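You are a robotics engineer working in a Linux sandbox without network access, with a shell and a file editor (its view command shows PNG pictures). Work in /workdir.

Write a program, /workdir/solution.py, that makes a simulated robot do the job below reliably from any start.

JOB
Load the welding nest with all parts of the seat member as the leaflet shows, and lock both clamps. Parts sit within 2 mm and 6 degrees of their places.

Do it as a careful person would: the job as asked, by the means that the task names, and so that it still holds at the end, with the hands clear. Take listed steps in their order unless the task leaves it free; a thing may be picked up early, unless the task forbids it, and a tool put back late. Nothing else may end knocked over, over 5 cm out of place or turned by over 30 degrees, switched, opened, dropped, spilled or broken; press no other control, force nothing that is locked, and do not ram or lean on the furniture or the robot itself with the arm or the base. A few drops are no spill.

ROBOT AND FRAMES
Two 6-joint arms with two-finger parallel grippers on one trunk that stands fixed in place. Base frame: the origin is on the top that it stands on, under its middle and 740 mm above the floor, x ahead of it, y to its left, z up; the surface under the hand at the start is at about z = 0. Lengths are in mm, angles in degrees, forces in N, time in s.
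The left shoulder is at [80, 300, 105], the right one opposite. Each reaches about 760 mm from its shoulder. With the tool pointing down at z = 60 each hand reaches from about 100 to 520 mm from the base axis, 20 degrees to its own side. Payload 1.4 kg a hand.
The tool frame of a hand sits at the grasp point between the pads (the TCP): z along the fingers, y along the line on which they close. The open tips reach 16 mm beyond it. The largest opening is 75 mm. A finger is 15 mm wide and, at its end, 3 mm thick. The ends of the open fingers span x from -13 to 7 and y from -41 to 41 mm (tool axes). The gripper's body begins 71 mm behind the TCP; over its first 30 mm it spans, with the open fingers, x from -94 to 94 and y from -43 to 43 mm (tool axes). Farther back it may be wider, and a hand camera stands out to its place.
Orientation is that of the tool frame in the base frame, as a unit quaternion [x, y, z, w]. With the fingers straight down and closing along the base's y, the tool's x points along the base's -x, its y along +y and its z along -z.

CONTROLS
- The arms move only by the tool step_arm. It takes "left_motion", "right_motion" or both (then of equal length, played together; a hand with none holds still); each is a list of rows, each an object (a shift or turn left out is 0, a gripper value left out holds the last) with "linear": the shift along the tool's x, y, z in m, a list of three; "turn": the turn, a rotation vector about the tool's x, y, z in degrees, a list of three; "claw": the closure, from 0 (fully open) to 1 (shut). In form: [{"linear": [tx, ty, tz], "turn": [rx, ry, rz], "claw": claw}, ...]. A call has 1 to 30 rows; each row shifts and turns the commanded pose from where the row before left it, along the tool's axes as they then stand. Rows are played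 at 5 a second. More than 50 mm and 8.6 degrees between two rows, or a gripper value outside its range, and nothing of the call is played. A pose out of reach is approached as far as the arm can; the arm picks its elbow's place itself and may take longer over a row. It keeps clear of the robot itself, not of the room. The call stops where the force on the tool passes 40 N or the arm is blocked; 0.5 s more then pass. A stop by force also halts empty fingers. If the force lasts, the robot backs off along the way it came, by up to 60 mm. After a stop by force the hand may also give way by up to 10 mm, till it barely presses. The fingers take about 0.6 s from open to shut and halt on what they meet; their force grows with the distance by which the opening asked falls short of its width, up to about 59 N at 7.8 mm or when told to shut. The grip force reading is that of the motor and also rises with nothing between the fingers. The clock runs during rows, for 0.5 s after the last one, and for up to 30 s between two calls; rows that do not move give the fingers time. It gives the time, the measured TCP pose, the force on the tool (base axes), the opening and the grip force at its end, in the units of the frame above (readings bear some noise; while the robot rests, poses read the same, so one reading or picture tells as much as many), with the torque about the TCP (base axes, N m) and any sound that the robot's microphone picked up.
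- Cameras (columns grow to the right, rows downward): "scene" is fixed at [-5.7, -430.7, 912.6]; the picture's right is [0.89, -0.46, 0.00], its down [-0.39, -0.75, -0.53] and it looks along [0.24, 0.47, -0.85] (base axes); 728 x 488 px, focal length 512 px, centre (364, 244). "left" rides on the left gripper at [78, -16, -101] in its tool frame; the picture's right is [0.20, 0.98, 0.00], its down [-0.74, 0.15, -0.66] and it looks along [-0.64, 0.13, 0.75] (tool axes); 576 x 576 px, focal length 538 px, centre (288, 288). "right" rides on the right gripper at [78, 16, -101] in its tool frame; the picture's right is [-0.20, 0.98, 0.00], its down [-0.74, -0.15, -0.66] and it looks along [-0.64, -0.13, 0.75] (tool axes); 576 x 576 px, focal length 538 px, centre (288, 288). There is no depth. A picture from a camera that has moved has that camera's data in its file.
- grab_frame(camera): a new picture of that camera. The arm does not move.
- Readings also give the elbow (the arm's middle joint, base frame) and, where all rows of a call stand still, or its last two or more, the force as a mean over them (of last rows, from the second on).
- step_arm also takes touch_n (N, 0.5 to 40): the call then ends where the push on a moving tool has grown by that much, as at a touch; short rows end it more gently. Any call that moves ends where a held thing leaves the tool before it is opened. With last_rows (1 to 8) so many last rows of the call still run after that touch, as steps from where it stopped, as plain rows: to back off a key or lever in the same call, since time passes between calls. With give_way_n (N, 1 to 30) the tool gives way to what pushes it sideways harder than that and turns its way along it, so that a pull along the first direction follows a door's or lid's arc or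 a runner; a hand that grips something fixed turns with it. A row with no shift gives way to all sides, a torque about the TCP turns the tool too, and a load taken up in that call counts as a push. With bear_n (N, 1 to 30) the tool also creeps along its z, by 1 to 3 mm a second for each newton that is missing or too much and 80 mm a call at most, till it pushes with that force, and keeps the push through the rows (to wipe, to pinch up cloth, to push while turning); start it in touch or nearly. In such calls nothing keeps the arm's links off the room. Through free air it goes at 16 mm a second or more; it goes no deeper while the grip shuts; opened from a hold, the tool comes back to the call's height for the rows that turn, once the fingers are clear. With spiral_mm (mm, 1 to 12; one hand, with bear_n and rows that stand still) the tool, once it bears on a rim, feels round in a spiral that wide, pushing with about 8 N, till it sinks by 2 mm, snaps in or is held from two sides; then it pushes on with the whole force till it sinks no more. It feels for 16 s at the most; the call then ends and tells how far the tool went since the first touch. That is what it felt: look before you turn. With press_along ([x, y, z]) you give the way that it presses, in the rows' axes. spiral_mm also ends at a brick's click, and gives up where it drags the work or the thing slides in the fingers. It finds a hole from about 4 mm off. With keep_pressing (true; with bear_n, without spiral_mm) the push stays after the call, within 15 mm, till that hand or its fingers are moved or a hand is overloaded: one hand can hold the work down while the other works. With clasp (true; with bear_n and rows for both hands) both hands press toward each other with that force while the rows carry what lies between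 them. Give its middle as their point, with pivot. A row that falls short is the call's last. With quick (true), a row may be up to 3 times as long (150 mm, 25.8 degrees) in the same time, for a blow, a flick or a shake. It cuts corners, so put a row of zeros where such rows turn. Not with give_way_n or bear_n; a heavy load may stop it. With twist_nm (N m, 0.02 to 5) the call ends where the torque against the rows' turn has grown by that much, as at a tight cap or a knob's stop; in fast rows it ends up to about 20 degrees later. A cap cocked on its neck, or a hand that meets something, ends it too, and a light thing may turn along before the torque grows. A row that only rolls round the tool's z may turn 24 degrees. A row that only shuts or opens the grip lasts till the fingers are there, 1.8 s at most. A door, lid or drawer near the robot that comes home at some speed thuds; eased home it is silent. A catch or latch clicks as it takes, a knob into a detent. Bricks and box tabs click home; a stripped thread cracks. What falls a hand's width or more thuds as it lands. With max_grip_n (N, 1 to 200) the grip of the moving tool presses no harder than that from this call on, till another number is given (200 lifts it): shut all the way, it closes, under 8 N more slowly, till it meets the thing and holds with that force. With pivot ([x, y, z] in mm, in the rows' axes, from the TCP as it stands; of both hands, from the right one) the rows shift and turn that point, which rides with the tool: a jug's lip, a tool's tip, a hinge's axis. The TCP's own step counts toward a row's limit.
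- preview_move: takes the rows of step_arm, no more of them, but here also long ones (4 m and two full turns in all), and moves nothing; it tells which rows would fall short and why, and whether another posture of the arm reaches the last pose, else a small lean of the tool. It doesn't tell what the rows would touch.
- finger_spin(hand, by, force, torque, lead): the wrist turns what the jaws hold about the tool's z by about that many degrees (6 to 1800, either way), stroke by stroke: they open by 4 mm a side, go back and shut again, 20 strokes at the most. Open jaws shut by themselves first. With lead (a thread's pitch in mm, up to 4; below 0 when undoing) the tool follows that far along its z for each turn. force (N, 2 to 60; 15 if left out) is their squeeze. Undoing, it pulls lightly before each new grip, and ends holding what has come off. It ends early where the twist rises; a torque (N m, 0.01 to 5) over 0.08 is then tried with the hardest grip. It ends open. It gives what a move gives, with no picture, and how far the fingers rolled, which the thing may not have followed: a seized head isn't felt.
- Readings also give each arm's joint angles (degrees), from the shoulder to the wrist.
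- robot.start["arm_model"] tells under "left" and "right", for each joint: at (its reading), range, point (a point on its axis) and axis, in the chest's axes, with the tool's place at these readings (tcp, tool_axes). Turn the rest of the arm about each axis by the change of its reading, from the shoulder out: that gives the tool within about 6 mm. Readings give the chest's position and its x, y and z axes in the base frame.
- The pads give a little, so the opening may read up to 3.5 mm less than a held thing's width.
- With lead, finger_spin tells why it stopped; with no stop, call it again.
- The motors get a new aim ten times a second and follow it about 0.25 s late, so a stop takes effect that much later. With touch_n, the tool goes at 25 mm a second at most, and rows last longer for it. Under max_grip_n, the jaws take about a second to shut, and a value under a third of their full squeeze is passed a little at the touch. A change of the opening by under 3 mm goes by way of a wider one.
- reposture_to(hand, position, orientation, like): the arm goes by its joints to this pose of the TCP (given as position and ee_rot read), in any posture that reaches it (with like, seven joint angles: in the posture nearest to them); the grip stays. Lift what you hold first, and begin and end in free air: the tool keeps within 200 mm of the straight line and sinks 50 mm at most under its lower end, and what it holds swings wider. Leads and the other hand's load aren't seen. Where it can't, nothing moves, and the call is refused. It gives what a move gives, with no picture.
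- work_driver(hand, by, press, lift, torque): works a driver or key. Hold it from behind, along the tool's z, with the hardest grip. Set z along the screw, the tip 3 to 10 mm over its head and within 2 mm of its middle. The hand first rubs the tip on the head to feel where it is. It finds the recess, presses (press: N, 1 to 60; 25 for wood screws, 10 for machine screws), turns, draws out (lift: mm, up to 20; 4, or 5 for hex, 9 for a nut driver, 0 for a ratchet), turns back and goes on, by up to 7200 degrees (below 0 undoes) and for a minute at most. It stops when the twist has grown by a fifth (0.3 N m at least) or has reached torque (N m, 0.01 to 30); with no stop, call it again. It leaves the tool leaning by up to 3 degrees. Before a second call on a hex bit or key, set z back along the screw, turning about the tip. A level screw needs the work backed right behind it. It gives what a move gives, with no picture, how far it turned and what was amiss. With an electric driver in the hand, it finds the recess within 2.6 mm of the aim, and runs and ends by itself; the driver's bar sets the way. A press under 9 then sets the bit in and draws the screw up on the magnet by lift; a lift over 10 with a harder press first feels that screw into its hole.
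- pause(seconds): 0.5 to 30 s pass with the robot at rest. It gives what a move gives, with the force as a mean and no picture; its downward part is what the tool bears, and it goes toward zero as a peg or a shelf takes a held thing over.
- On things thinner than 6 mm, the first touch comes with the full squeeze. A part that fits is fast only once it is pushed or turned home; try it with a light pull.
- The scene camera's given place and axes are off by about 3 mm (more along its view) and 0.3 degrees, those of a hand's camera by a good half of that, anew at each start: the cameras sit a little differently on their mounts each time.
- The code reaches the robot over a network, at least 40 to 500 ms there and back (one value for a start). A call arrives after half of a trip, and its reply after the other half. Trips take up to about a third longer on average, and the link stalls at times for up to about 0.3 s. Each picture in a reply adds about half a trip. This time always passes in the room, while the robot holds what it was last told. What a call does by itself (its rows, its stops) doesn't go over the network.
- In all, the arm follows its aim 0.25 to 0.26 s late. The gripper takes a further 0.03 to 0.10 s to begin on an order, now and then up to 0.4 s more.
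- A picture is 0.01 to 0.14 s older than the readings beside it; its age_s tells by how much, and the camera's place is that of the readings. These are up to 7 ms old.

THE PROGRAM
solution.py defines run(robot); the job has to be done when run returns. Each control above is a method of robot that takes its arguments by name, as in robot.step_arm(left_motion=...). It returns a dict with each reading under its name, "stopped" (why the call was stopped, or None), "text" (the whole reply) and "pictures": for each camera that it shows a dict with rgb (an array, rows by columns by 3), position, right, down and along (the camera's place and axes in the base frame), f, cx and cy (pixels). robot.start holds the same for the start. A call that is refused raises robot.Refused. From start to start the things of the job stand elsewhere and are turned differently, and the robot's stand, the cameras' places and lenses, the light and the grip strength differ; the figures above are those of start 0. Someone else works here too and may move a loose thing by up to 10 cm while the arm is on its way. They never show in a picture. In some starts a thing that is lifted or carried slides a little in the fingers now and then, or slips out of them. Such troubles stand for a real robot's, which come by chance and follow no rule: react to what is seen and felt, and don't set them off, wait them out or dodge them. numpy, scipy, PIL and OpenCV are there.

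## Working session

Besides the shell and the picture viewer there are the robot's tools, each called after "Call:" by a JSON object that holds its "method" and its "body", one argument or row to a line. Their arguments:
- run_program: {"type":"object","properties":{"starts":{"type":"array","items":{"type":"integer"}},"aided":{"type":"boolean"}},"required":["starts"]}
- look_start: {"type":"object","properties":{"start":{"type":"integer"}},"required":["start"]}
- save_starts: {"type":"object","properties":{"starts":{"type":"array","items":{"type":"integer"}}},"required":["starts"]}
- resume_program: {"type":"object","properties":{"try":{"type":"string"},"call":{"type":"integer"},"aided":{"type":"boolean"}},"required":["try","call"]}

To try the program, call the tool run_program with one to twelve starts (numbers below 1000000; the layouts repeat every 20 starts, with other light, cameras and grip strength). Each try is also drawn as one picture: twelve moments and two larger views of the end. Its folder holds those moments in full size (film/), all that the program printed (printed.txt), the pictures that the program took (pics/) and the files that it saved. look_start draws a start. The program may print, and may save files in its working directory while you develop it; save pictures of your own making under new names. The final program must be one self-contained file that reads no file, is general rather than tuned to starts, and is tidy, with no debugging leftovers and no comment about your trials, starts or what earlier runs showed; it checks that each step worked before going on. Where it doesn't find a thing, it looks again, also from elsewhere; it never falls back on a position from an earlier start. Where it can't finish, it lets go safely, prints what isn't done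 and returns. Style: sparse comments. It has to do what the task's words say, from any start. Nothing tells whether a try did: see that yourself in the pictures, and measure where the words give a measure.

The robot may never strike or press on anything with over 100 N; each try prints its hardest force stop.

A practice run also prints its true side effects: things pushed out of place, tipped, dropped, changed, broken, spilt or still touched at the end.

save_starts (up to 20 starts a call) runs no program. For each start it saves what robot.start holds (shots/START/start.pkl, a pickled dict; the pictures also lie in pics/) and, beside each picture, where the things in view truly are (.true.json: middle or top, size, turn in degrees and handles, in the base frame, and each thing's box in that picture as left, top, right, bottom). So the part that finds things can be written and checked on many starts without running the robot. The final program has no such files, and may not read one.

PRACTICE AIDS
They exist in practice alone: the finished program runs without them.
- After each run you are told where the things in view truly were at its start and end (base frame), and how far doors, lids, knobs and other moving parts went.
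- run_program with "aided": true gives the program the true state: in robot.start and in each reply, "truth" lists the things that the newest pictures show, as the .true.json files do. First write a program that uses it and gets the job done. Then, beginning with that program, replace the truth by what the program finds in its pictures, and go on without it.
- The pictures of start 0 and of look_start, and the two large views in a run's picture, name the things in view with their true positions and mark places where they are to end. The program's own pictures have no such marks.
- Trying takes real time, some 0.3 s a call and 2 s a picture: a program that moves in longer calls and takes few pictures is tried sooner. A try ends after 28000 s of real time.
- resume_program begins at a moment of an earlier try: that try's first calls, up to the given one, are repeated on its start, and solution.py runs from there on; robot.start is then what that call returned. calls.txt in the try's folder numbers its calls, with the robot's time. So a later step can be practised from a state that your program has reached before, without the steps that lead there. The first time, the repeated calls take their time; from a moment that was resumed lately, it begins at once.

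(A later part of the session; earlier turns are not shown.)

Call:
{"method": "run_program", "body": {
  "starts": [0],
  "aided": true
}}

```text
start 0: the program ran to its end; ended at 12 s after 19 calls; force stops 3, the hardest at 40 N; side effects: none; picture: runs/003_start0/film.png
truly, at the start (base frame, mm): narrow channel middle [132.0, 75.0, 9.0], turned -68.0 degrees; short stiffener middle [441.0, 422.0, 16.0], turned -177.0 degrees; flanged pressing middle [260.0, 389.0, 18.0], turned -70.0 degrees; seat bracket middle [503.0, 207.0, 15.0], turned 16.0 degrees; seat bracket middle [230.0, -145.0, 15.0], turned 81.0 degrees; yellow weld nut middle [199.0, -319.0, 5.0], turned 26.0 degrees; yellow weld nut middle [306.0, -106.0, 5.0], turned 12.0 degrees; yellow weld nut middle [506.0, 52.0, 5.0], turned -76.0 degrees; yellow weld nut middle [60.0, -113.0, 5.0], turned 172.0 degrees; red nest clamp middle [417.0, 154.0, 106.0], turned to 98.0 degrees (shut -3.0, open 98.0); orange nest clamp middle [417.0, 46.0, 106.0], turned to 98.0 degrees (shut -3.0, open 98.0); leaflet middle [696.0, 137.0, 133.0], turned -89.0 degrees
truly, at the end (base frame, mm): narrow channel middle [132.0, 75.0, 9.0], turned -68.0 degrees; short stiffener middle [441.0, 422.0, 16.0], turned -177.0 degrees; flanged pressing middle [260.0, 389.0, 18.0], turned -70.0 degrees; seat bracket middle [503.0, 207.0, 15.0], turned 16.0 degrees; seat bracket middle [230.0, -145.0, 15.0], turned 81.0 degrees; yellow weld nut middle [199.0, -319.0, 5.0], turned 26.0 degrees; yellow weld nut middle [306.0, -106.0, 5.0], turned 12.0 degrees; yellow weld nut middle [506.0, 52.0, 5.0], turned -76.0 degrees; yellow weld nut middle [60.0, -113.0, 5.0], turned 172.0 degrees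; red nest clamp middle [394.0, 154.0, 125.0], turned to 44.4 degrees (shut -3.0, open 98.0); orange nest clamp middle [417.0, 46.0, 106.0], turned to 98.0 degrees (shut -3.0, open 98.0); leaflet middle [696.0, 137.0, 133.0], turned -89.0 degrees
truly, parts that move: red nest clamp turns from -3 (shut) to 98 (open) degrees: 98 at the start, 43.1 to 98 on the way, 44.4 at the end; orange nest clamp turns from -3 (shut) to 98 (open) degrees: 98 at the start, 98 to 98 on the way, 98 at the end
-6.5, 2.4, -3.3] 0.36
0.5098893642425537 dict_keys(['stopped', 'text', 'taken', 'truth', 'pictures'])
cmd [550.  20. 190.] meas [349.3 211.3 125. ] [6.59 9.65 3.18] stopped in row 2 (left hand): the force on the tool passed its limit at 40 N (the readings are from after the stop); the commanded pose is now the measured one 10.9 [] [17.3, 22.2, 0.0, 79.3, 84.9, 94.4, 15.5] [-6.4, 1.9, -2.9] 0.5
0.5384376049041748 dict_keys(['stopped', 'text', 'taken', 'truth', 'pictures'])
taken dict_keys(['stopped', 'text', 'taken', 'truth', 'pictures']) [{'name': 'narrow channel', 'centre': [132.0, 75.0, 9.0], 'size': [220.0, 44.0, 18.0], 'yaw': -68.0, 'tilt': 0, 'foot_top_z': [0.0, 18.0]}, {'name': 'short stiffener', 'centre': [441.0, 422.0, 16.0], 'size': [88.0, 34.0, 32.0], 'yaw': -177.0, 'tilt': 0, 'foot_top_z': [0.0, 32.0]}, {'name': 'flanged pressing', 'centre': [260.0, 389.0, 18.0], 'size': [220.0, 86.0, 36.0], 'yaw': -70.0, 'tilt': 0, 'foot_top_z': [0.0, 37.0]}, {'name': 'seat bracket', 'centre': [503.0, 207.0, 15.0], 'size': [88.0, 36.0, 30.0], 'yaw': 16.0, 'tilt': 0, 'foot_top_z': [0.0, 30.0]}, {'name': 'seat bracket', 'centre': [230.0, -145.0, 15.0], 'size': [88.0, 36.0, 30.0], 'yaw': 81.0, 'tilt': 0, 'foot_top_z': [0.0, 30.0]}, {'name': 'yellow weld nut', 'centre': [199.0, -319.0, 5.0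], 'size': [22.0, 19.0, 10.0], 'yaw': 26.0, 'tilt': 0, 'foot_top_z': [0.0, 10.0]}, {'name': 'yellow weld nut', 'centre': [306.0, -106.0, 5.0], 'size': [22.0, 19.0, 10.0], 'yaw': 12.0, 'tilt': 0, 'foot_top_z': [0.0, 10.0]}, {'name': 'yellow weld nut', 'centre': [506.0, 52.0, 5.0], 'size': [22.0, 19.0, 10.0], 'yaw': -76.0, 'tilt': 0, 'foot_top_z': [0.0, 10.0]}, {'name': 'yellow weld nut', 'centre': [60.0, -113.0, 5.0], 'size': [22.0, 19.0, 10.0], 'yaw': 172.0, 'tilt': 0, 'foot_top_z': [0.0, 10.0]}, {'name': 'red nest clamp', 'centre': [393.0, 154.0, 125.0], 'handles': [[431.0, 154.0, 140.0]], 'moves': 'turns', 'axis': [0.0, 1.0, 0.0], 'pivot': [387.0, 154.0, 93.0], 'now': 43.1, 'shut_open': [-3.0, 98.0]}, {'name': 'orange nest clamp', 'centre': [417.0, 46.0, 106.0], 'handles': [[451.0, 46.0, 83.0]], 'moves': 'turns', 'axis': [0.0, 1.0, 0.0], 'pivot': [387.0, 46.0, 93.0], 'now': 98.0, 'shut_open': [-3.0, 98.0]}, {'name': 'leaflet', 'centre': [696.0, 137.0, 133.0], 'size': [420.0, 193.0, 265.0], 'yaw': -89.0, 'tilt': 0, 'foot_top_z': [0.0, 265.0]}]
cmd [400. 290. 220.] meas [309.4 280.9 146.7] [5.51 6.65 0.8 ] None 12.3 [] [6.3, 11.3, 0.0, 88.9, 87.0, 94.7, 7.3] [4.8, -0.9, 0.6] 0.51
```

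```bash
cd /workdir; ls runs/003_start0 runs/003_start0/*/; cut -c1-600 runs/003_start0/printed.txt; cut -c1-200 runs/003_start0/calls.txt
```

```text
runs/003_start0:
calls.txt
film
film.png
pics
printed.txt
solution.py

runs/003_start0/film/:
00_0s.png
01_0s.png
02_6s.png
03_6s.png
04_6s.png
05_6s.png
06_12s.png
07_12s.png
08_12s.png
09_12s.png
10_12s.png
11_12s.png

runs/003_start0/pics/:
000_left.json
000_left.png
000_right.json
000_right.png
000_scene.json
000_scene.png
004_left.json
004_left.png
006_left.json
006_left.png
008_left.json
008_left.png
011_left.json
011_left.png
013_left.json
013_left.png
015_left.json
015_left.png
017_left.json
017_left.png
019_left.json
019_left.png
/workdir/runs/003_start0 ['.link', 'solution.py', 'printed.txt', 'pics'] True 2 3.13.15 (main, Aug  5 2026, 12:25:43) [GCC 15.3.0]
dict_keys(['stopped', 'text', 'clock', 'left_position', 'left_ee_rot', 'left_wrist_force', 'left_ft_torque', 'left_width', 'left_grip_force', 'left_joint angles', 'left_elbow', 'right_position', 'right_ee_rot', 'right_wrist_force', 'right_ft_torque', 'right_width', 'right_grip_force', 'right_joint angles', 'right_elbow', 'chest position', 'chest axes', 'truth', 'pictures', 'arm_model'])
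[{'name': 'narrow channel', 'centre': [132.0, 75.0, 9.0], 'size': [220.0, 44.0, 18.0], 'yaw': -68.0, 'tilt': 0, 'foot_top_z': [0.0, 18.0]}, {'name': 'short stiffener', 'centre': [441.0, 422.0, 16.0], 'size': [88.0, 34.0, 32.0], 'yaw': -177.0, 'tilt': 0, 'foot_top_z': [0.0, 32.0]}, {'name': 'flanged pressing', 'centre': [260.0, 389.0, 18.0], 'size': [220.0, 86.0, 36.0], 'yaw': -70.0, 'tilt': 0, 'foot_top_z': [0.0, 37.0]}, {'name': 'seat bracket', 'centre': [503.0, 207.0, 15.0], 'size': [88.0, 36.0, 30.0], 'yaw': 16.0, 'tilt': 0, 'foot_top_z': [0.0, 30.0]}, {'name': 'seat bracket', 'centre': [23
cmd [400. 290. 220.] meas [399.9 291.1 153.1] [-1.26 -1.37  0.23] None 1.0 [] [0.8, 24.9, 0.0, 67.5, 86.2, 88.8, 1.0] [-5.7, 0.4, -2.9] 0.39
clock: 1.0
left_position: [399.9, 291.1, 153.1]
left_ee_rot: [-0.002, 1.0, -0.011, 0.012]
left_wrist_force: [-5.7, 0.4, -2.9]
left_ft_torque: [-0.06, -0.07, 0.0]
left_width: 75.0
left_grip_force: 0.1
left_joint angles: [0.8, 24.9, 0.0, 67.5, 86.2, 88.8, 1.0]
left_elbow: [190.9, 297.8, 344.9]
left hand out of reach, approached as far as the arm can: row 2 (row 2: joint 4 at its end (1 is at the shoulder); short by 33.0 mm and 0.0 degrees)
right_position: [399.9, -292.9, 122.8]
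right_ee_rot: [0.005, 1.0, 0.009, -0.003]
right_wrist_force: [-0.3, -0.7, -0.1]
right_ft_torque: [0.03, 0.01, -0.01]
right_width: 75.0
right_grip_force: 0.0
right_joint angles: [0.5, 25.5, 0.0, 73.8, 81.0, 89.0, 1.1]
right_elbow: [194.0, -299.0, 342.9]
left joints allow a turn about the tool's z of: [120.0, -120.0]
chest position: [0.1, -0.0, 105.0]
chest axes: [[1.0, 0.0, 0.0], [0.0, 1.0, 0.0], [0.0, 0.0, 1.0]]
left hand would fall short: row 1 (row 1: joint 4 at its end (1 is at the shoulder); short by 496.0 mm and 0.0 degrees; no clear posture reaches the last pose from here)
cmd [590. 270. 280.] meas [401.5 290.9 155.8] [-1.11  3.68  5.17] None 1.9 [] [0.8, 25.3, 0.0, 66.2, 87.0, 88.8, 1.0] [-6.6, 1.0, -3.9] 0.32
0.5997848510742188 dict_keys(['stopped', 'text', 'taken', 'truth', 'pictures'])
cmd [550. 270. 190.] meas [347.4 288.5  64.6] [-0.78  8.37  4.83] None 3.2 [] [1.4, 17.4, 0.0, 99.0, 66.9, 88.8, 1.2] [5.0, 1.2, 0.3] 0.45
0.5414228439331055 dict_keys(['stopped', 'text', 'taken', 'truth', 'pictures'])
cmd [590. 180. 280.] meas [412.  206.3 150.4] [-1.94  1.99  4.11] None 4.8 [] [12.8, 28.6, 0.0, 62.4, 85.6, 88.6, 12.1] [-6.9, 1.2, -3.3] 0.53
0.5469222068786621 dict_keys(['stopped', 'text', 'taken', 'truth', 'pictures'])
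cmd [550. 180. 190.] meas [353.6 222.7  94.5] [1.48 8.04 5.39] stopped in row 3 (left hand): the force on the tool passed its limit at 40 N (the readings are from after the stop); the commanded pose is now the measured one 6.3 [] [13.0, 19.6, 0.0, 89.1, 74.6, 90.4, 13.5] [-4.7, 1.4, -1.6] 0.66
1.0107262134552002 dict_keys(['stopped', 'text', 'taken', 'truth', 'pictures'])
cmd [590.  90. 280.] meas [382.1 212.9 135.9] [6.32 7.14 4.33] None 7.5 [] [15.7, 27.6, 0.0, 68.5, 87.8, 95.0, 14.9] [-4.5, 10.9, -2.7] 0.49
0.5684916973114014 dict_keys(['stopped', 'text', 'taken', 'truth', 'pictures'])
cmd [550.  90. 190.] meas [343.5 216.3 121.2] [ 6.72 10.45  3.76] stopped in row 3 (left hand): the force on the tool passed its limit at 40 N (the readings are from after the stop); the commanded pose is now the measured one 8.9 [] [16.6, 21.2, 0.0, 81.7, 84.3, 94.4, 15.3] [-5.5, 2.2, -1.9] 0.57
0.5245771408081055 dict_keys(['stopped', 'text', 'taken', 'truth', 'pictures'])
cmd [590.  20. 280.] meas [352.  210.3 128.4] [ 6.73 10.1   3.19] None 9.8 [] [17.3, 23.4, 0.0, 77.0, 86.6, 94.4, 15.5] [-6.5, 2.4, -3.3] 0.36
0.5098893642425537 dict_keys(['stopped', 'text', 'taken', 'truth', 'pictures'])
cmd [550.  20. 190.] meas [349.3 211.3 125. ] [6.59 9.65 3.18] stopped in row 2 (left hand): the force on the tool passed its limit at 40 N (the readings are from after the stop); the commanded pose is now the measured one 10.9 [] [17.3, 22.2, 0.0, 79.3, 84.9, 94.4, 15.5] [-6.4, 1.9, -2.9] 0.5
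0.5384376049041748 dict_keys(['stopped', 'text', 'taken', 'truth', 'pictures'])
taken dict_keys(['stopped', 'text', 'taken', 'truth', 'pictures']) [{'name': 'narrow channel', 'centre': [132.0, 75.0, 9.0], 'size': [220.0, 44.0, 18.0], 'yaw': -68.0, 'tilt': 0, 'foot_top_z': [0.0, 18.0]}, {'name': 'short stiffener', 'centre': [441.0, 422.0, 16.0], 'size': [88.0, 34.0, 32.0], 'yaw': -177.0, 'tilt': 0, 'foot_top_z': [0.0, 32.0]}, {'name': 'flanged pressing', 'centre': [260.0, 389.0, 18.0], 'size': [220.0, 86.0, 36.0], 'yaw': -70.0, 'tilt': 0, 'foot_top_z': [0.0, 37.0]}, {'name': 'seat bracket', 'centre': [503.0, 207.0, 15.0], 'size': [88.0, 36.0, 30.0], 'yaw': 16.0, 'tilt': 0,
cmd [400. 290. 220.] meas [309.4 280.9 146.7] [5.51 6.65 0.8 ] None 12.3 [] [6.3, 11.3, 0.0, 88.9, 87.0, 94.7, 7.3] [4.8, -0.9, 0.6] 0.51
1 1.0 s step_arm
2 1.1 s preview_move
3 1.9 s step_arm
4 2.0 s grab_frame
5 3.2 s step_arm
6 3.3 s grab_frame
7 4.8 s step_arm
8 4.9 s grab_frame
9 6.3 s step_arm
10 6.4 s grab_frame
11 7.5 s step_arm
12 7.6 s grab_frame
13 8.9 s step_arm
14 8.9 s grab_frame
15 9.8 s step_arm
16 9.9 s grab_frame
17 10.9 s step_arm
18 11.0 s grab_frame
19 12.3 s step_arm
```

View /workdir/runs/003_start0/film.png

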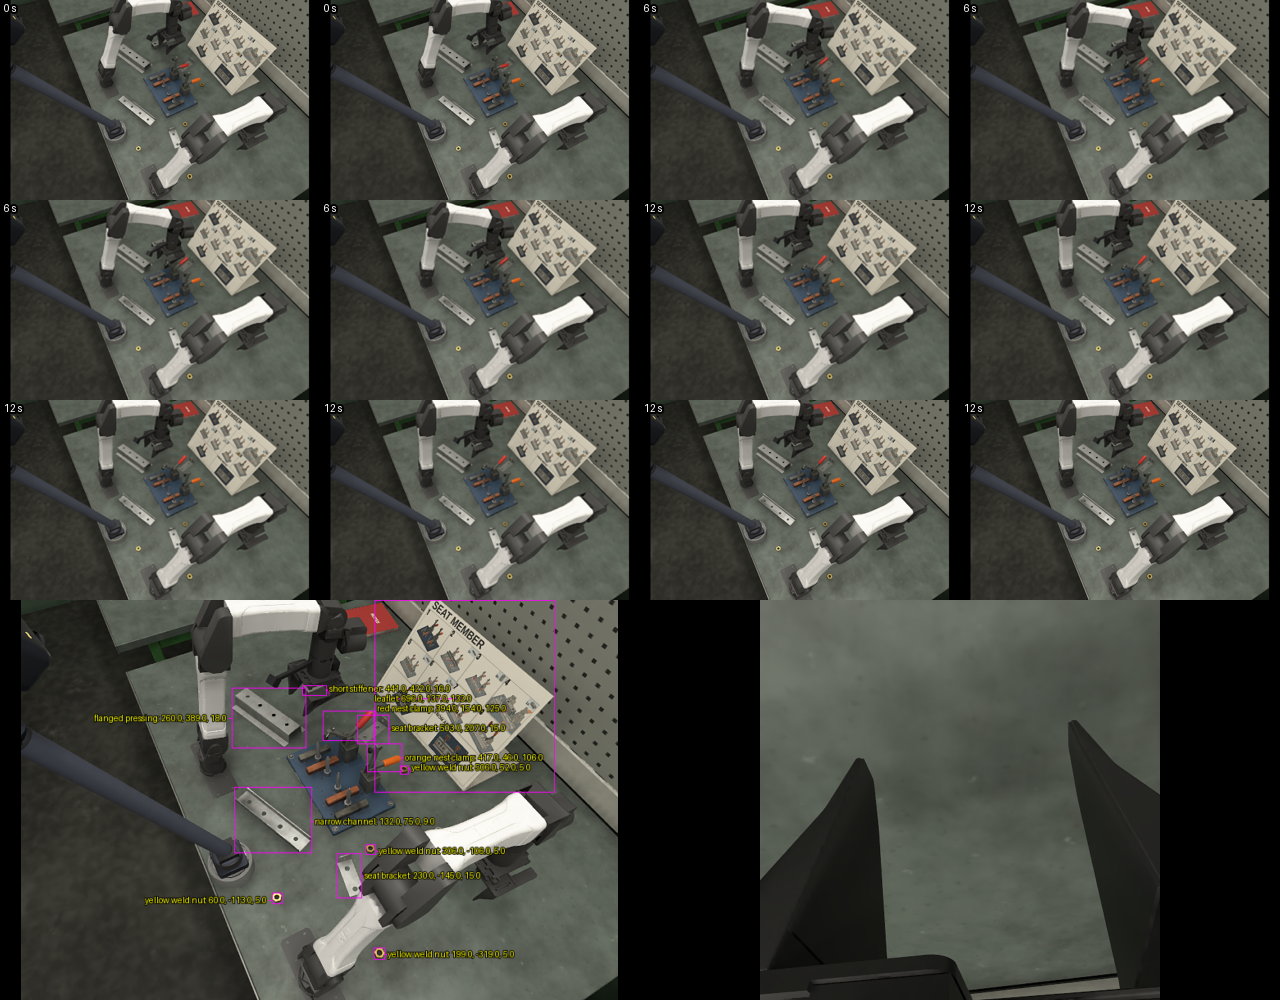

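```bash
cd /workdir; mkdir -p dev; cat > dev/kin0.py <<'EOF'
import numpy as np, pickle
from scipy.spatial.transform import Rotation as Rot
np.set_printoptions(precision=2,suppress=True,linewidth=150)
def fk(m,q):
    R=np.eye(3);t=np.zeros(3);pts=[];axs=[]
    for i in range(7):
        a=np.array(m['axis'][i]);p=np.array(m['point'][i])
        pts.append(R@p+t);axs.append(R@a)
        Ri=Rot.from_rotvec(a*np.radians(q[i]-m['at'][i])).as_matrix()
        t=t+R@(p-Ri@p);R=R@Ri
    return R@np.array(m['tcp'])+t,R@np.array(m['tool_axes']).T,np.array(pts),np.array(axs)
if __name__=='__main__':
  for s in (0,6,10):
    d=pickle.load(open(f'shots/{s}/start.pkl','rb'))
    for h in ('left','right'):
        m=d['arm_model'][h]
        p,R,pts,axs=fk(m,[0,0,0,90,0,90,0])
        print(s,h,m['range']);print(p);print(R);print(np.c_[pts,axs])
EOF
python3 dev/kin0.py
```

```text
0 left [[-148.0, 173.0], [-88.0, 118.0], [0.0, 0.0], [2.0, 175.0], [-88.0, 88.0], [2.0, 178.0], [-118.0, 118.0]]
[565.26 300.05 279.92]
[[-0. -0.  1.]
 [ 0.  1.  0.]
 [-1.  0. -0.]]
[[ 60.   300.   -40.9    0.     0.    -1.  ]
 [ 80.   300.01  -0.    -0.     1.     0.  ]
 [ 80.   300.01  -0.     0.     0.     0.  ]
 [ 80.01 299.96 264.07  -0.     1.    -0.  ]
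 [325.05 300.   323.95  -0.     1.    -0.  ]
 [399.   300.02 363.37   0.     0.     1.  ]
 [434.26 300.   323.94  -1.    -0.     0.  ]]
0 right [[-148.0, 173.0], [-88.0, 118.0], [0.0, 0.0], [2.0, 175.0], [-88.0, 88.0], [2.0, 178.0], [-118.0, 118.0]]
[ 565.36 -299.98  279.98]
[[ 0. -0.  1.]
 [ 0.  1.  0.]
 [-1.  0.  0.]]
[[  60.   -300.    -40.9     0.      0.      1.  ]
 [  80.   -299.97    0.     -0.      1.      0.  ]
 [  80.   -299.97    0.      0.      0.      0.  ]
 [  79.99 -299.95  264.08   -0.      1.      0.  ]
 [ 325.02 -300.    324.06   -0.      1.      0.  ]
 [ 399.05 -300.03  363.55    0.     -0.     -1.  ]
 [ 434.32 -300.01  323.99    1.      0.      0.  ]]
6 left [[-148.0, 173.0], [-88.0, 118.0], [0.0, 0.0], [2.0, 175.0], [-88.0, 88.0], [2.0, 178.0], [-118.0, 118.0]]
[565.32 299.95 280.03]
[[-0.  0.  1.]
 [-0.  1. -0.]
 [-1.  0. -0.]]
[[ 60.   300.   -40.9    0.     0.    -1.  ]
 [ 79.98 299.99   0.     0.     1.     0.  ]
 [ 79.98 299.99   0.     0.     0.     0.  ]
 [ 79.98 299.99 264.03   0.     1.    -0.  ]
 [324.98 299.95 324.02   0.     1.     0.  ]
 [398.95 300.   363.57  -0.     0.     1.  ]
 [434.29 299.98 324.05  -1.     0.     0.  ]]
6 right [[-148.0, 173.0], [-88.0, 118.0], [0.0, 0.0], [2.0, 175.0], [-88.0, 88.0], [2.0, 178.0], [-118.0, 118.0]]
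[ 565.37 -300.03  279.98]
[[-0.  0.  1.]
 [ 0.  1. -0.]
 [-1.  0. -0.]]
[[  60.   -300.    -40.9     0.      0.      1.  ]
 [  80.   -300.01    0.      0.      1.      0.  ]
 [  80.   -300.01    0.      0.      0.      0.  ]
 [  79.98 -300.02  263.98    0.      1.     -0.  ]
 [ 325.06 -300.    324.04    0.      1.     -0.  ]
 [ 399.13 -300.02  363.47   -0.      0.     -1.  ]
 [ 434.37 -300.03  323.98    1.     -0.     -0.  ]]
10 left [[-148.0, 173.0], [-88.0, 118.0], [0.0, 0.0], [2.0, 175.0], [-88.0, 88.0], [2.0, 178.0], [-118.0, 118.0]]
[565.25 299.97 280.  ]
[[ 0. -0.  1.]
 [ 0.  1.  0.]
 [-1.  0.  0.]]
[[ 60.   300.   -40.9    0.     0.    -1.  ]
 [ 80.   299.93   0.    -0.     1.     0.  ]
 [ 80.   299.93   0.     0.     0.     0.  ]
 [ 79.99 299.98 264.02  -0.     1.     0.  ]
 [324.96 299.94 324.03  -0.     1.     0.  ]
 [398.92 299.99 363.5    0.     0.     1.  ]
 [434.27 299.97 324.04  -1.    -0.    -0.  ]]
10 right [[-148.0, 173.0], [-88.0, 118.0], [0.0, 0.0], [2.0, 175.0], [-88.0, 88.0], [2.0, 178.0], [-118.0, 118.0]]
[ 565.39 -300.03  280.02]
[[ 0.  0.  1.]
 [ 0.  1.  0.]
 [-1.  0.  0.]]
[[  60.   -300.    -40.9     0.      0.      1.  ]
 [  80.01 -299.97    0.     -0.      1.      0.  ]
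 [  80.01 -299.97    0.      0.      0.      0.  ]
 [  79.97 -300.02  264.08   -0.      1.      0.  ]
 [ 325.03 -299.96  324.12   -0.      1.      0.  ]
 [ 399.1  -299.94  363.54    0.      0.     -1.  ]
 [ 434.34 -300.    324.02    1.      0.      0.  ]]
```

```bash
cd /workdir; cat > dev/kin.py <<'EOF'
import numpy as np, math
from scipy.spatial.transform import Rotation as Rot
np.set_printoptions(precision=2,suppress=True,linewidth=170)
DOWN=np.diag([-1.,1,-1])
BASE={'left':np.array([60.,300,105]),'right':np.array([60.,-300,105])}
LIM={'left':np.array([[-173,148],[-88,118],[-88,85],[-88,88],[-88,88],[-118,118.]]),'right':np.array([[-148,173],[-88,118],[-88,85],[-88,88],[-88,88],[-118,118.]])}
def rx(a):
    c,s=math.cos(math.radians(a)),math.sin(math.radians(a));return np.array([[1,0,0],[0,c,-s],[0,s,c]])
def ry(a):
    c,s=math.cos(math.radians(a)),math.sin(math.radians(a));return np.array([[c,0,s],[0,1,0],[-s,0,c]])
def rz(a):
    c,s=math.cos(math.radians(a)),math.sin(math.radians(a));return np.array([[c,-s,0],[s,c,0],[0,0,1]])
def frame(R=np.eye(3),p=(0,0,0)):
    T=np.eye(4);T[:3,:3]=R;T[:3,3]=p;return T
def rotvec(R): return np.degrees(Rot.from_matrix(R).as_rotvec())
def rot(v): return Rot.from_rotvec(np.radians(v)).as_matrix()
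def canon(h,q):
    s=-1 if h=='left' else 1
    return np.array([s*q[0],q[1],q[3]-90,q[4],-s*(q[5]-90),s*q[6]])
def fk(h,a):
    R=rz(a[0]);p=BASE[h]+R@[20,0,0];pts=[p]
    R=R@ry(a[1]);p=p+R@[0,0,264];pts.append(p)
    R=R@ry(a[2]);p=p+R@[245,0,60];pts.append(p)
    R=R@ry(a[3]);p=p+R@[74,0,0];pts.append(p)
    R=R@rz(a[4])@rx(a[5])@ry(90)
    return frame(R,p+R@[44,0,166.3]),np.array(pts)
def ik(h,T):
    R=T[:3,:3];w=T[:3,3]-R@[44,0,166.3]-BASE[h]
    a1=math.degrees(math.atan2(w[1],w[0]))
    M=rz(-a1)@R@ry(-90)
    pitch=math.degrees(math.atan2(-M[2,0],M[0,0]))
    a5=math.degrees(math.asin(max(-1,min(1,M[1,0]))))
    a6=math.degrees(math.atan2(-M[1,2],M[1,1]))
    r=math.hypot(w[0],w[1])-20-74*math.cos(math.radians(pitch));z=w[2]+74*math.sin(math.radians(pitch))
    L=math.hypot(245,60);d=math.hypot(r,z)
    if not 20<d<264+L-0.5: return None
    a2=math.degrees(math.atan2(r,z)-math.acos((264**2+d*d-L*L)/(2*264*d)))
    a3=90-math.degrees(math.acos((264**2+L*L-d*d)/(2*264*L)))+math.degrees(math.atan2(60,245))
    return np.array([a1,a2,a3,pitch-a2-a3,a5,a6])
def margin(h,T):
    a=ik(h,T)
    return -99 if a is None else min((a-LIM[h][:,0]).min(),(LIM[h][:,1]-a).min())
def tool(p,yaw=0,pitch=0): return frame(rz(yaw)@ry(-pitch)@DOWN,p)
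def rows_to(A,B,step=35,astep=7):
    rv=rotvec(A[:3,:3].T@B[:3,:3]);d=B[:3,3]-A[:3,3]
    n=int(max(1,np.ceil(np.linalg.norm(d)/step),np.ceil(np.linalg.norm(rv)/astep)))
    Ts=[frame(A[:3,:3]@rot(rv*i/n),A[:3,3]+d*i/n) for i in range(n+1)]
    return [{'linear':list(T[:3,:3].T@d/n/1000),'turn':list(rv/n)} for T in Ts[:-1]],Ts[1:]
class Arm:
    def __init__(s,robot,h):
        s.robot,s.h=robot,h;s.r=robot.start;s.cmd=s.meas()
    def meas(s): return frame(Rot.from_quat(s.r[s.h+'_ee_rot']).as_matrix(),s.r[s.h+'_position'])
    def go(s,T,step=35,claw=None,still=0,**kw):
        rows,Ts=rows_to(s.cmd,T,step)
        assert min(margin(s.h,x) for x in Ts)>0,[ik(s.h,x) for x in Ts]
        if claw is not None: rows[0]['claw']=claw
        rows+=[{}]*still
        for i in range(0,len(rows),30):
            s.r=s.robot.step_arm(**{s.h+'_motion':rows[i:i+30]},**kw)
            if s.r['stopped']: break
        s.cmd=T;M=s.meas()
        print('t',s.r['clock'],'cmd',T[:3,3],'err',M[:3,3]-T[:3,3],rotvec(M[:3,:3]@T[:3,:3].T),'dq',canon(s.h,s.r[s.h+'_joint angles'])-ik(s.h,T),'F',s.r[s.h+'_wrist_force'],'w',s.r[s.h+'_width'],s.r['stopped'])
        if s.r['stopped'] and 'commanded pose is now' in s.r['stopped']: s.cmd=M
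        return s.r
    def look(s):
        return s.robot.grab_frame(camera=s.h)['pictures'][s.h]
if __name__=='__main__':
    a=canon('left',[17.3, 22.2, 0.0, 79.3, 84.9, 94.4, 15.5]);T,_=fk('left',a);print(T,a,ik('left',T))
    for pitch in (0,10,20,30,45):
      for yaw in (0,90):
        print('pitch',pitch,'roll',yaw)
        out=[]
        for r in range(60,700,40):
            zs=[z for z in range(0,500,5) if margin('left',frame(ry(-pitch)@rz(yaw)@DOWN,[60+r,300,z]))>1]
            out.append(f'{r}:{zs[0]}-{zs[-1]}' if zs else '')
        print(' '.join(out))
EOF
python3 dev/kin.py
```

```text
[[ -1.     0.04  -0.08 349.43]
 [  0.03   0.99   0.11 210.93]
 [  0.09   0.1   -0.99 124.89]
 [  0.     0.     0.     1.  ]] [-17.3  22.2 -10.7  84.9   4.4 -15.5] [-17.3  22.2 -10.7  84.9   4.4 -15.5]
pitch 0 roll 0
60:0-115 100:0-140 140:0-160 180:0-170 220:0-175 260:0-170 300:0-160 340:0-145 380:0-120 420:0-85 460:0-25     
pitch 0 roll 90
60:0-90 100:0-120 140:0-145 180:0-160 220:0-170 260:0-175 300:0-170 340:0-160 380:0-145 420:0-125 460:0-90 500:0-30    
pitch 10 roll 0
60:0-125 100:0-160 140:0-185 180:0-200 220:0-210 260:0-210 300:0-210 340:0-195 380:0-180 420:0-155 460:0-115 500:0-45    
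pitch 10 roll 90
60:0-90 100:0-135 140:0-170 180:0-195 220:0-210 260:0-215 300:0-220 340:0-215 380:0-205 420:0-190 460:0-160 500:0-120 540:0-55   
pitch 20 roll 0
60:0-140 100:0-185 140:0-215 180:0-235 220:0-250 260:0-255 300:0-255 340:0-245 380:0-235 420:0-215 460:0-180 500:0-130 540:0-50   
pitch 20 roll 90
60:0-65 100:0-145 140:0-200 180:0-230 220:0-250 260:0-260 300:0-270 340:0-270 380:0-260 420:0-250 460:0-225 500:0-195 540:0-145 580:0-65  
pitch 30 roll 0
60:10-160 100:0-215 140:0-250 180:0-275 220:0-290 260:0-300 300:0-300 340:0-295 380:0-285 420:0-270 460:0-240 500:0-200 540:0-145 580:0-65  
pitch 30 roll 90
60:0-35 100:0-125 140:0-225 180:0-270 220:0-295 260:0-310 300:0-320 340:0-320 380:0-315 420:0-305 460:0-290 500:0-260 540:0-215 580:0-160 620:0-80 
pitch 45 roll 0
 100:65-280 140:0-320 180:0-345 220:0-360 260:0-370 300:0-375 340:0-370 380:0-360 420:0-345 460:0-320 500:0-290 540:0-250 580:0-200 620:0-130 660:0-25
pitch 45 roll 90
60:0-40 100:0-50 140:10-225 180:20-335 220:15-375 260:0-390 300:0-400 340:0-405 380:0-400 420:0-390 460:0-370 500:0-340 540:0-310 580:0-265 620:0-215 660:0-140
```

```bash
cd /workdir; python3 -c "
import pickle,numpy as np
c=pickle.load(open('shots/0/start.pkl','rb'))['pictures']['scene']
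def bp(u,v,z):
    d=c['along']+c['right']*(u-c['cx'])/c['f']+c['down']*(v-c['cy'])/c['f']
    return (c['position']+d*(z-c['position'][2])/d[2]).round()
print(bp(431,143,0),bp(541,234,0),bp(650,111,265))
print(bp(324,192,10),bp(380,285,10),bp(457,249,10))
"
cat > solution.py <<'EOF'
import sys; sys.path.insert(0,'/workdir/dev')
from kin import *
def run(robot):
    a=Arm(robot,'left')
    a.go(tool([400,300,260],0,30))
    a.look()
    for y in (290,190,90,-10):
        a.go(tool([520,y,270],-5,45))
        a.look()
    for y in (-10,70,150,230,310):
        a.go(tool([560 if y<0 else 590,y,215],-5,55))
        a.look()
    for y in (310,230,150,70,-10):
        a.go(tool([550,y,150],-5,40))
        a.look()
    a.go(tool([520,0,270],-5,45))
    a.go(tool([400,300,260],0,30))
EOF
python3 - <<'EOF'
import sys; sys.path.insert(0,'/workdir/dev')
from kin import *
for y in (290,190,90,-10): print(margin('left',tool([520,y,270],-5,45)))
for y in (-10,70,150,230,310): print(margin('left',tool([560 if y<0 else 590,y,215],-5,55)),margin('left',tool([550,y,150],-5,40)))
EOF
```

```text
[531. 255.  -0.] [603. -75.   0.] [761. -58. 265.]
[238. 232.  10.] [238. -29.  10.] [419. -29.  10.]
29.956134495308817
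27.979919589678204
16.146527469367797
-99
35.21038954426062 -99
48.24635838534711 37.99270017516957
55.327659702375655 45.301656052820164
58.26309685474352 48.487477659465824
58.34294312820725 48.70120400854508
```

```bash
cd /workdir; cat > solution.py <<'EOF'
import sys; sys.path.insert(0,'/workdir/dev')
from kin import *
def run(robot):
    a=Arm(robot,'left')
    a.go(tool([400,300,260],0,30))
    a.go(tool([520,150,290],0,45),still=2)
    a.look()
    for y in (300,200,100,20):
        a.go(tool([620,y,270],-5 if y>50 else -15,58),still=2)
        a.look()
    for y in (20,100,200,300):
        a.go(tool([610,y,190],-5 if y>50 else -15,53),still=2)
        a.look()
    for y in (300,200,100,20):
        a.go(tool([585,y,130],-5 if y>50 else -15,42),still=2)
        a.look()
    a.go(tool([540,50,270],-5,50))
    a.go(tool([400,300,260],0,30))
EOF
cat > dev/dry.py <<'EOF'
import sys,pickle; sys.path.insert(0,'/workdir/dev'); sys.path.insert(0,'/workdir')
import solution,io,contextlib
class R:
    start=pickle.load(open(f'/workdir/shots/{sys.argv[1]}/start.pkl','rb'))
    def step_arm(s,**k): return s.start
    def grab_frame(s,**k): return s.start
    def pause(s,**k): return s.start
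with contextlib.redirect_stdout(io.StringIO()): solution.run(R())
print('ok')
EOF
python3 dev/dry.py 0
```

```text
Traceback (most recent call last):
  File "/workdir/dev/dry.py", line 8, in <module>
    with contextlib.redirect_stdout(io.StringIO()): solution.run(R())
                                                    ~~~~~~~~~~~~^^^^^
  File "/workdir/solution.py", line 9, in run
    a.go(tool([620,y,270],-5 if y>50 else -15,58),still=2)
    ~~~~^^^^^^^^^^^^^^^^^^^^^^^^^^^^^^^^^^^^^^^^^^^^^^^^^^
  File "/workdir/dev/kin.py", line 55, in go
    assert min(margin(s.h,x) for x in Ts)>0,[ik(s.h,x) for x in Ts]
           ^^^^^^^^^^^^^^^^^^^^^^^^^^^^^^^^
AssertionError: [array([-15.54,  35.24, -48.47,  45.68,   8.92,  -5.63]), array([-19.46,  40.3 , -57.35,  49.89,  12.22,  -7.78]), None]
```

```bash
cd /workdir; sed -i 's/,100,20)/,120,49)/; s/(20,100,/(49,120,/; s/else -15/else -28/' solution.py; python3 dev/dry.py 0
```

```text
Traceback (most recent call last):
  File "/workdir/dev/dry.py", line 8, in <module>
    with contextlib.redirect_stdout(io.StringIO()): solution.run(R())
                                                    ~~~~~~~~~~~~^^^^^
  File "/workdir/solution.py", line 9, in run
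    a.go(tool([620,y,270],-5 if y>50 else -28,58),still=2)
    ~~~~^^^^^^^^^^^^^^^^^^^^^^^^^^^^^^^^^^^^^^^^^^^^^^^^^^
  File "/workdir/dev/kin.py", line 55, in go
    assert min(margin(s.h,x) for x in Ts)>0,[ik(s.h,x) for x in Ts]
           ^^^^^^^^^^^^^^^^^^^^^^^^^^^^^^^^
AssertionError: [array([-21.58,  46.48, -68.75,  54.74,   9.17,  -5.79]), None, None, None]
```

```bash
cd /workdir; cat > solution.py <<'EOF'
import sys; sys.path.insert(0,'/workdir/dev')
from kin import *
def run(robot):
    a=Arm(robot,'left')
    a.go(tool([400,300,260],0,30))
    a.go(tool([520,150,290],0,45),still=2)
    a.look()
    for x,z,p in ((620,270,62),(610,190,55),(585,130,45)):
      for y in (290,180):
        a.go(tool([x,y,z],-5,p),still=2)
        a.look()
    a.go(tool([540,250,270],-5,50))
    a.go(tool([400,400,260],0,30))
    a=Arm(robot,'right')
    a.go(tool([400,-300,260],0,30))
    a.go(tool([520,-150,290],0,45),still=2)
    for x,z,p in ((600,270,70),(590,190,62),(570,130,52)):
      for y in (-50,30):
        a.go(tool([x,y,z],30,p),still=2)
        a.look()
    a.go(tool([520,-150,290],0,45),still=2)
    a.go(tool([400,-300,260],0,30))
EOF
python3 dev/dry.py 0
```

```text
ok
```

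Call:
{"method": "run_program", "body": {
  "starts": [0],
  "aided": true
}}

```text
start 0: the program ran to its end; ended at 39 s after 33 calls; force stops 0; side effects: none; picture: runs/004_start0/film.png
truly, at the start (base frame, mm): narrow channel middle [132.0, 75.0, 9.0], turned -68.0 degrees; short stiffener middle [441.0, 422.0, 16.0], turned -177.0 degrees; flanged pressing middle [260.0, 389.0, 18.0], turned -70.0 degrees; seat bracket middle [503.0, 207.0, 15.0], turned 16.0 degrees; seat bracket middle [230.0, -145.0, 15.0], turned 81.0 degrees; yellow weld nut middle [199.0, -319.0, 5.0], turned 26.0 degrees; yellow weld nut middle [306.0, -106.0, 5.0], turned 12.0 degrees; yellow weld nut middle [506.0, 52.0, 5.0], turned -76.0 degrees; yellow weld nut middle [60.0, -113.0, 5.0], turned 172.0 degrees; red nest clamp middle [417.0, 154.0, 106.0], turned to 98.0 degrees (shut -3.0, open 98.0); orange nest clamp middle [417.0, 46.0, 106.0], turned to 98.0 degrees (shut -3.0, open 98.0); leaflet middle [696.0, 137.0, 133.0], turned -89.0 degrees
truly, at the end (base frame, mm): narrow channel middle [132.0, 75.0, 9.0], turned -68.0 degrees; short stiffener middle [441.0, 422.0, 16.0], turned -177.0 degrees; flanged pressing middle [260.0, 389.0, 18.0], turned -70.0 degrees; seat bracket middle [503.0, 207.0, 15.0], turned 16.0 degrees; crush tube middle [314.0, -233.0, 16.0], turned -23.0 degrees; seat bracket middle [230.0, -145.0, 15.0], turned 81.0 degrees; yellow weld nut middle [199.0, -319.0, 5.0], turned 26.0 degrees; yellow weld nut middle [306.0, -106.0, 5.0], turned 12.0 degrees; yellow weld nut middle [506.0, 52.0, 5.0], turned -76.0 degrees; yellow weld nut middle [60.0, -113.0, 5.0], turned 172.0 degrees; red nest clamp middle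 [417.0, 154.0, 106.0], turned to 98.0 degrees (shut -3.0, open 98.0); orange nest clamp middle [417.0, 46.0, 106.0], turned to 98.0 degrees (shut -3.0, open 98.0); leaflet middle [696.0, 137.0, 133.0], turned -89.0 degrees
truly, parts that move: red nest clamp turns from -3 (shut) to 98 (open) degrees: 98 at the start, 98 to 98 on the way, 98 at the end; orange nest clamp turns from -3 (shut) to 98 (open) degrees: 98 at the start, 98 to 98 on the way, 98 at the end
 [-0.11  0.67  1.44] dq [-0.03  0.42 -1.62  1.9   1.33 -0.81] F [2.8, -1.3, 3.4] w 75.0 None
t 7.8 cmd [620. 180. 270.] err [-5.7 -0.6  0.8] [ 0.25  0.18 -1.41] dq [ 0.09 -1.44  1.84 -0.3  -1.22  0.9 ] F [-7.8, 1.9, -4.9] w 75.0 None
t 9.8 cmd [610. 290. 190.] err [  0.6   1.9 -15.4] [0.16 2.22 1.41] dq [-0.16  1.52 -0.15  0.72  1.26 -0.75] F [8.9, -0.8, 2.5] w 75.0 None
t 11.7 cmd [610. 180. 190.] err [-5.8 -3.5  3.2] [-0.03 -0.64 -1.46] dq [-0.31 -1.75  2.27 -1.16 -0.84  0.75] F [-7.8, 1.7, -2.7] w 75.0 None
t 13.7 cmd [585. 290. 130.] err [6.8 2.3 8.8] [ 0.17 -2.04  1.39] dq [-0.08 -0.14 -0.68 -1.28  1.21 -0.91] F [1.4, 0.1, 1.2] w 75.0 None
t 15.6 cmd [585. 180. 130.] err [-2.8 -0.5  6. ] [-0.55 -1.07 -1.29] dq [ 0.17 -1.81  1.94 -1.41 -1.21  0.86] F [-7.9, 1.9, -3.3] w 75.0 None
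t 17.5 cmd [540. 250. 270.] err [  9.4   0.4 -12.1] [0.28 0.4  1.45] dq [-0.21  1.72  0.41 -1.64  1.39 -0.93] F [2.0, -0.4, -2.0] w 75.0 None
t 19.3 cmd [400. 400. 260.] err [10.2  4.9 -7.7] [0.66 0.09 1.96] dq [-0.33  1.34  0.48 -2.14  1.74 -1.66] F [2.2, 0.2, 0.7] w 75.0 None
t 20.9 cmd [ 400. -300.  260.] err [ -4.9   5.  -10.7] [ 1.11  3.18 -0.18] dq [0.4  1.01 0.56 1.63 0.7  1.  ] F [-0.1, 1.1, -1.2] w 75.0 None
t 23.1 cmd [ 520. -150.  290.] err [-1.2  0.5  5.6] [ 0.48 -1.16  0.94] dq [-0.08 -1.88  2.38 -1.93  0.68 -0.75] F [-6.2, -4.3, -7.2] w 75.0 None
t 25.3 cmd [600. -50. 270.] err [-2.2 -6.8  8. ] [ 0.35  0.26 -1.72] dq [-0.24 -0.86 -0.73  1.56 -1.15  0.92] F [3.0, 0.8, 3.8] w 75.0 None
t 27.0 cmd [600.  30. 270.] err [-4.7  0.5 11.7] [ 0.34 -1.41  0.99] dq [ 0.16 -1.61  1.21 -1.01  0.73 -0.73] F [-8.1, -5.4, -5.3] w 75.0 None
t 29.0 cmd [590. -50. 190.] err [ -0.5  -2.5 -17.6] [-0.79  2.36 -1.17] dq [ 0.05  1.26  0.3   0.91 -0.94  0.75] F [3.8, 2.7, 0.3] w 75.0 None
t 30.7 cmd [590.  30. 190.] err [-2.9  0.9  9.2] [ 0.24 -1.19  1.22] dq [ 0.11 -1.43  1.15 -0.94  0.81 -0.92] F [-7.1, -4.3, -3.4] w 75.0 None
t 32.5 cmd [570. -50. 130.] err [ 5.   0.  -9.5] [-0.38  0.52 -1.26] dq [ 0.06  1.65 -0.82 -0.32 -1.05  0.73] F [6.9, 3.4, 0.4] w 75.0 None
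t 34.2 cmd [570.  30. 130.] err [-1.5  0.4  9. ] [ 0.42 -1.17  1.28] dq [-0.1  -1.43  1.1  -0.92  0.86 -1.06] F [-8.0, -5.3, -2.1] w 75.0 None
t 36.9 cmd [ 520. -150.  290.] err [0.2 3.9 9.1] [ 0.45 -1.52  1.3 ] dq [ 0.22 -0.08 -1.32 -0.33  0.68 -0.85] F [-4.4, -1.8, -4.0] w 75.0 None
t 38.7 cmd [ 400. -300.  260.] err [11.3 -1.2  0.7] [-0.57 -0.99 -2.29] dq [ 0.4   1.61 -1.54 -1.07 -1.9   2.  ] F [4.0, 2.0, 3.5] w 75.0 None
```

```bash
cd /workdir; cat > dev/mont.py <<'EOF'
import sys,cv2,numpy as np
def mont(ims,cols,out=None):
    h=max(i.shape[0] for i in ims);w=max(i.shape[1] for i in ims)
    rows=(len(ims)+cols-1)//cols
    M=np.zeros((rows*h,cols*w,3),np.uint8)
    for k,i in enumerate(ims): M[k//cols*h:k//cols*h+i.shape[0],k%cols*w:k%cols*w+i.shape[1]]=i
    if out: cv2.imwrite(out,M)
    return M
if __name__=='__main__':
    out,cols,scale,flip=sys.argv[1],int(sys.argv[2]),float(sys.argv[3]),int(sys.argv[4])
    ims=[]
    for f in sys.argv[5:]:
        i=cv2.imread(f)
        if flip and 'scene' not in f: i=i[::-1,::-1]
        i=cv2.resize(i,None,fx=scale,fy=scale,interpolation=cv2.INTER_AREA if scale<1 else cv2.INTER_CUBIC)
        cv2.putText(i,f.split('/')[-1][:-4],(3,14),0,0.45,(0,255,255),1);ims.append(i)
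    mont(ims,cols,out)
EOF
ls runs/004_start0/pics/*.png; cd runs/004_start0/pics; python3 /workdir/dev/mont.py /workdir/tmp/m.png 3 1 1 $(ls *left.png | tail -6);  python3 /workdir/dev/mont.py /workdir/tmp/m2.png 3 1 1 $(ls *right.png | tail -6)
```

```text
runs/004_start0/pics/000_left.png
runs/004_start0/pics/000_right.png
runs/004_start0/pics/000_scene.png
runs/004_start0/pics/003_left.png
runs/004_start0/pics/006_left.png
runs/004_start0/pics/008_left.png
runs/004_start0/pics/010_left.png
runs/004_start0/pics/013_left.png
runs/004_start0/pics/015_left.png
runs/004_start0/pics/017_left.png
runs/004_start0/pics/025_right.png
runs/004_start0/pics/027_right.png
runs/004_start0/pics/030_right.png
runs/004_start0/pics/032_right.png
runs/004_start0/pics/034_right.png
runs/004_start0/pics/037_right.png
```

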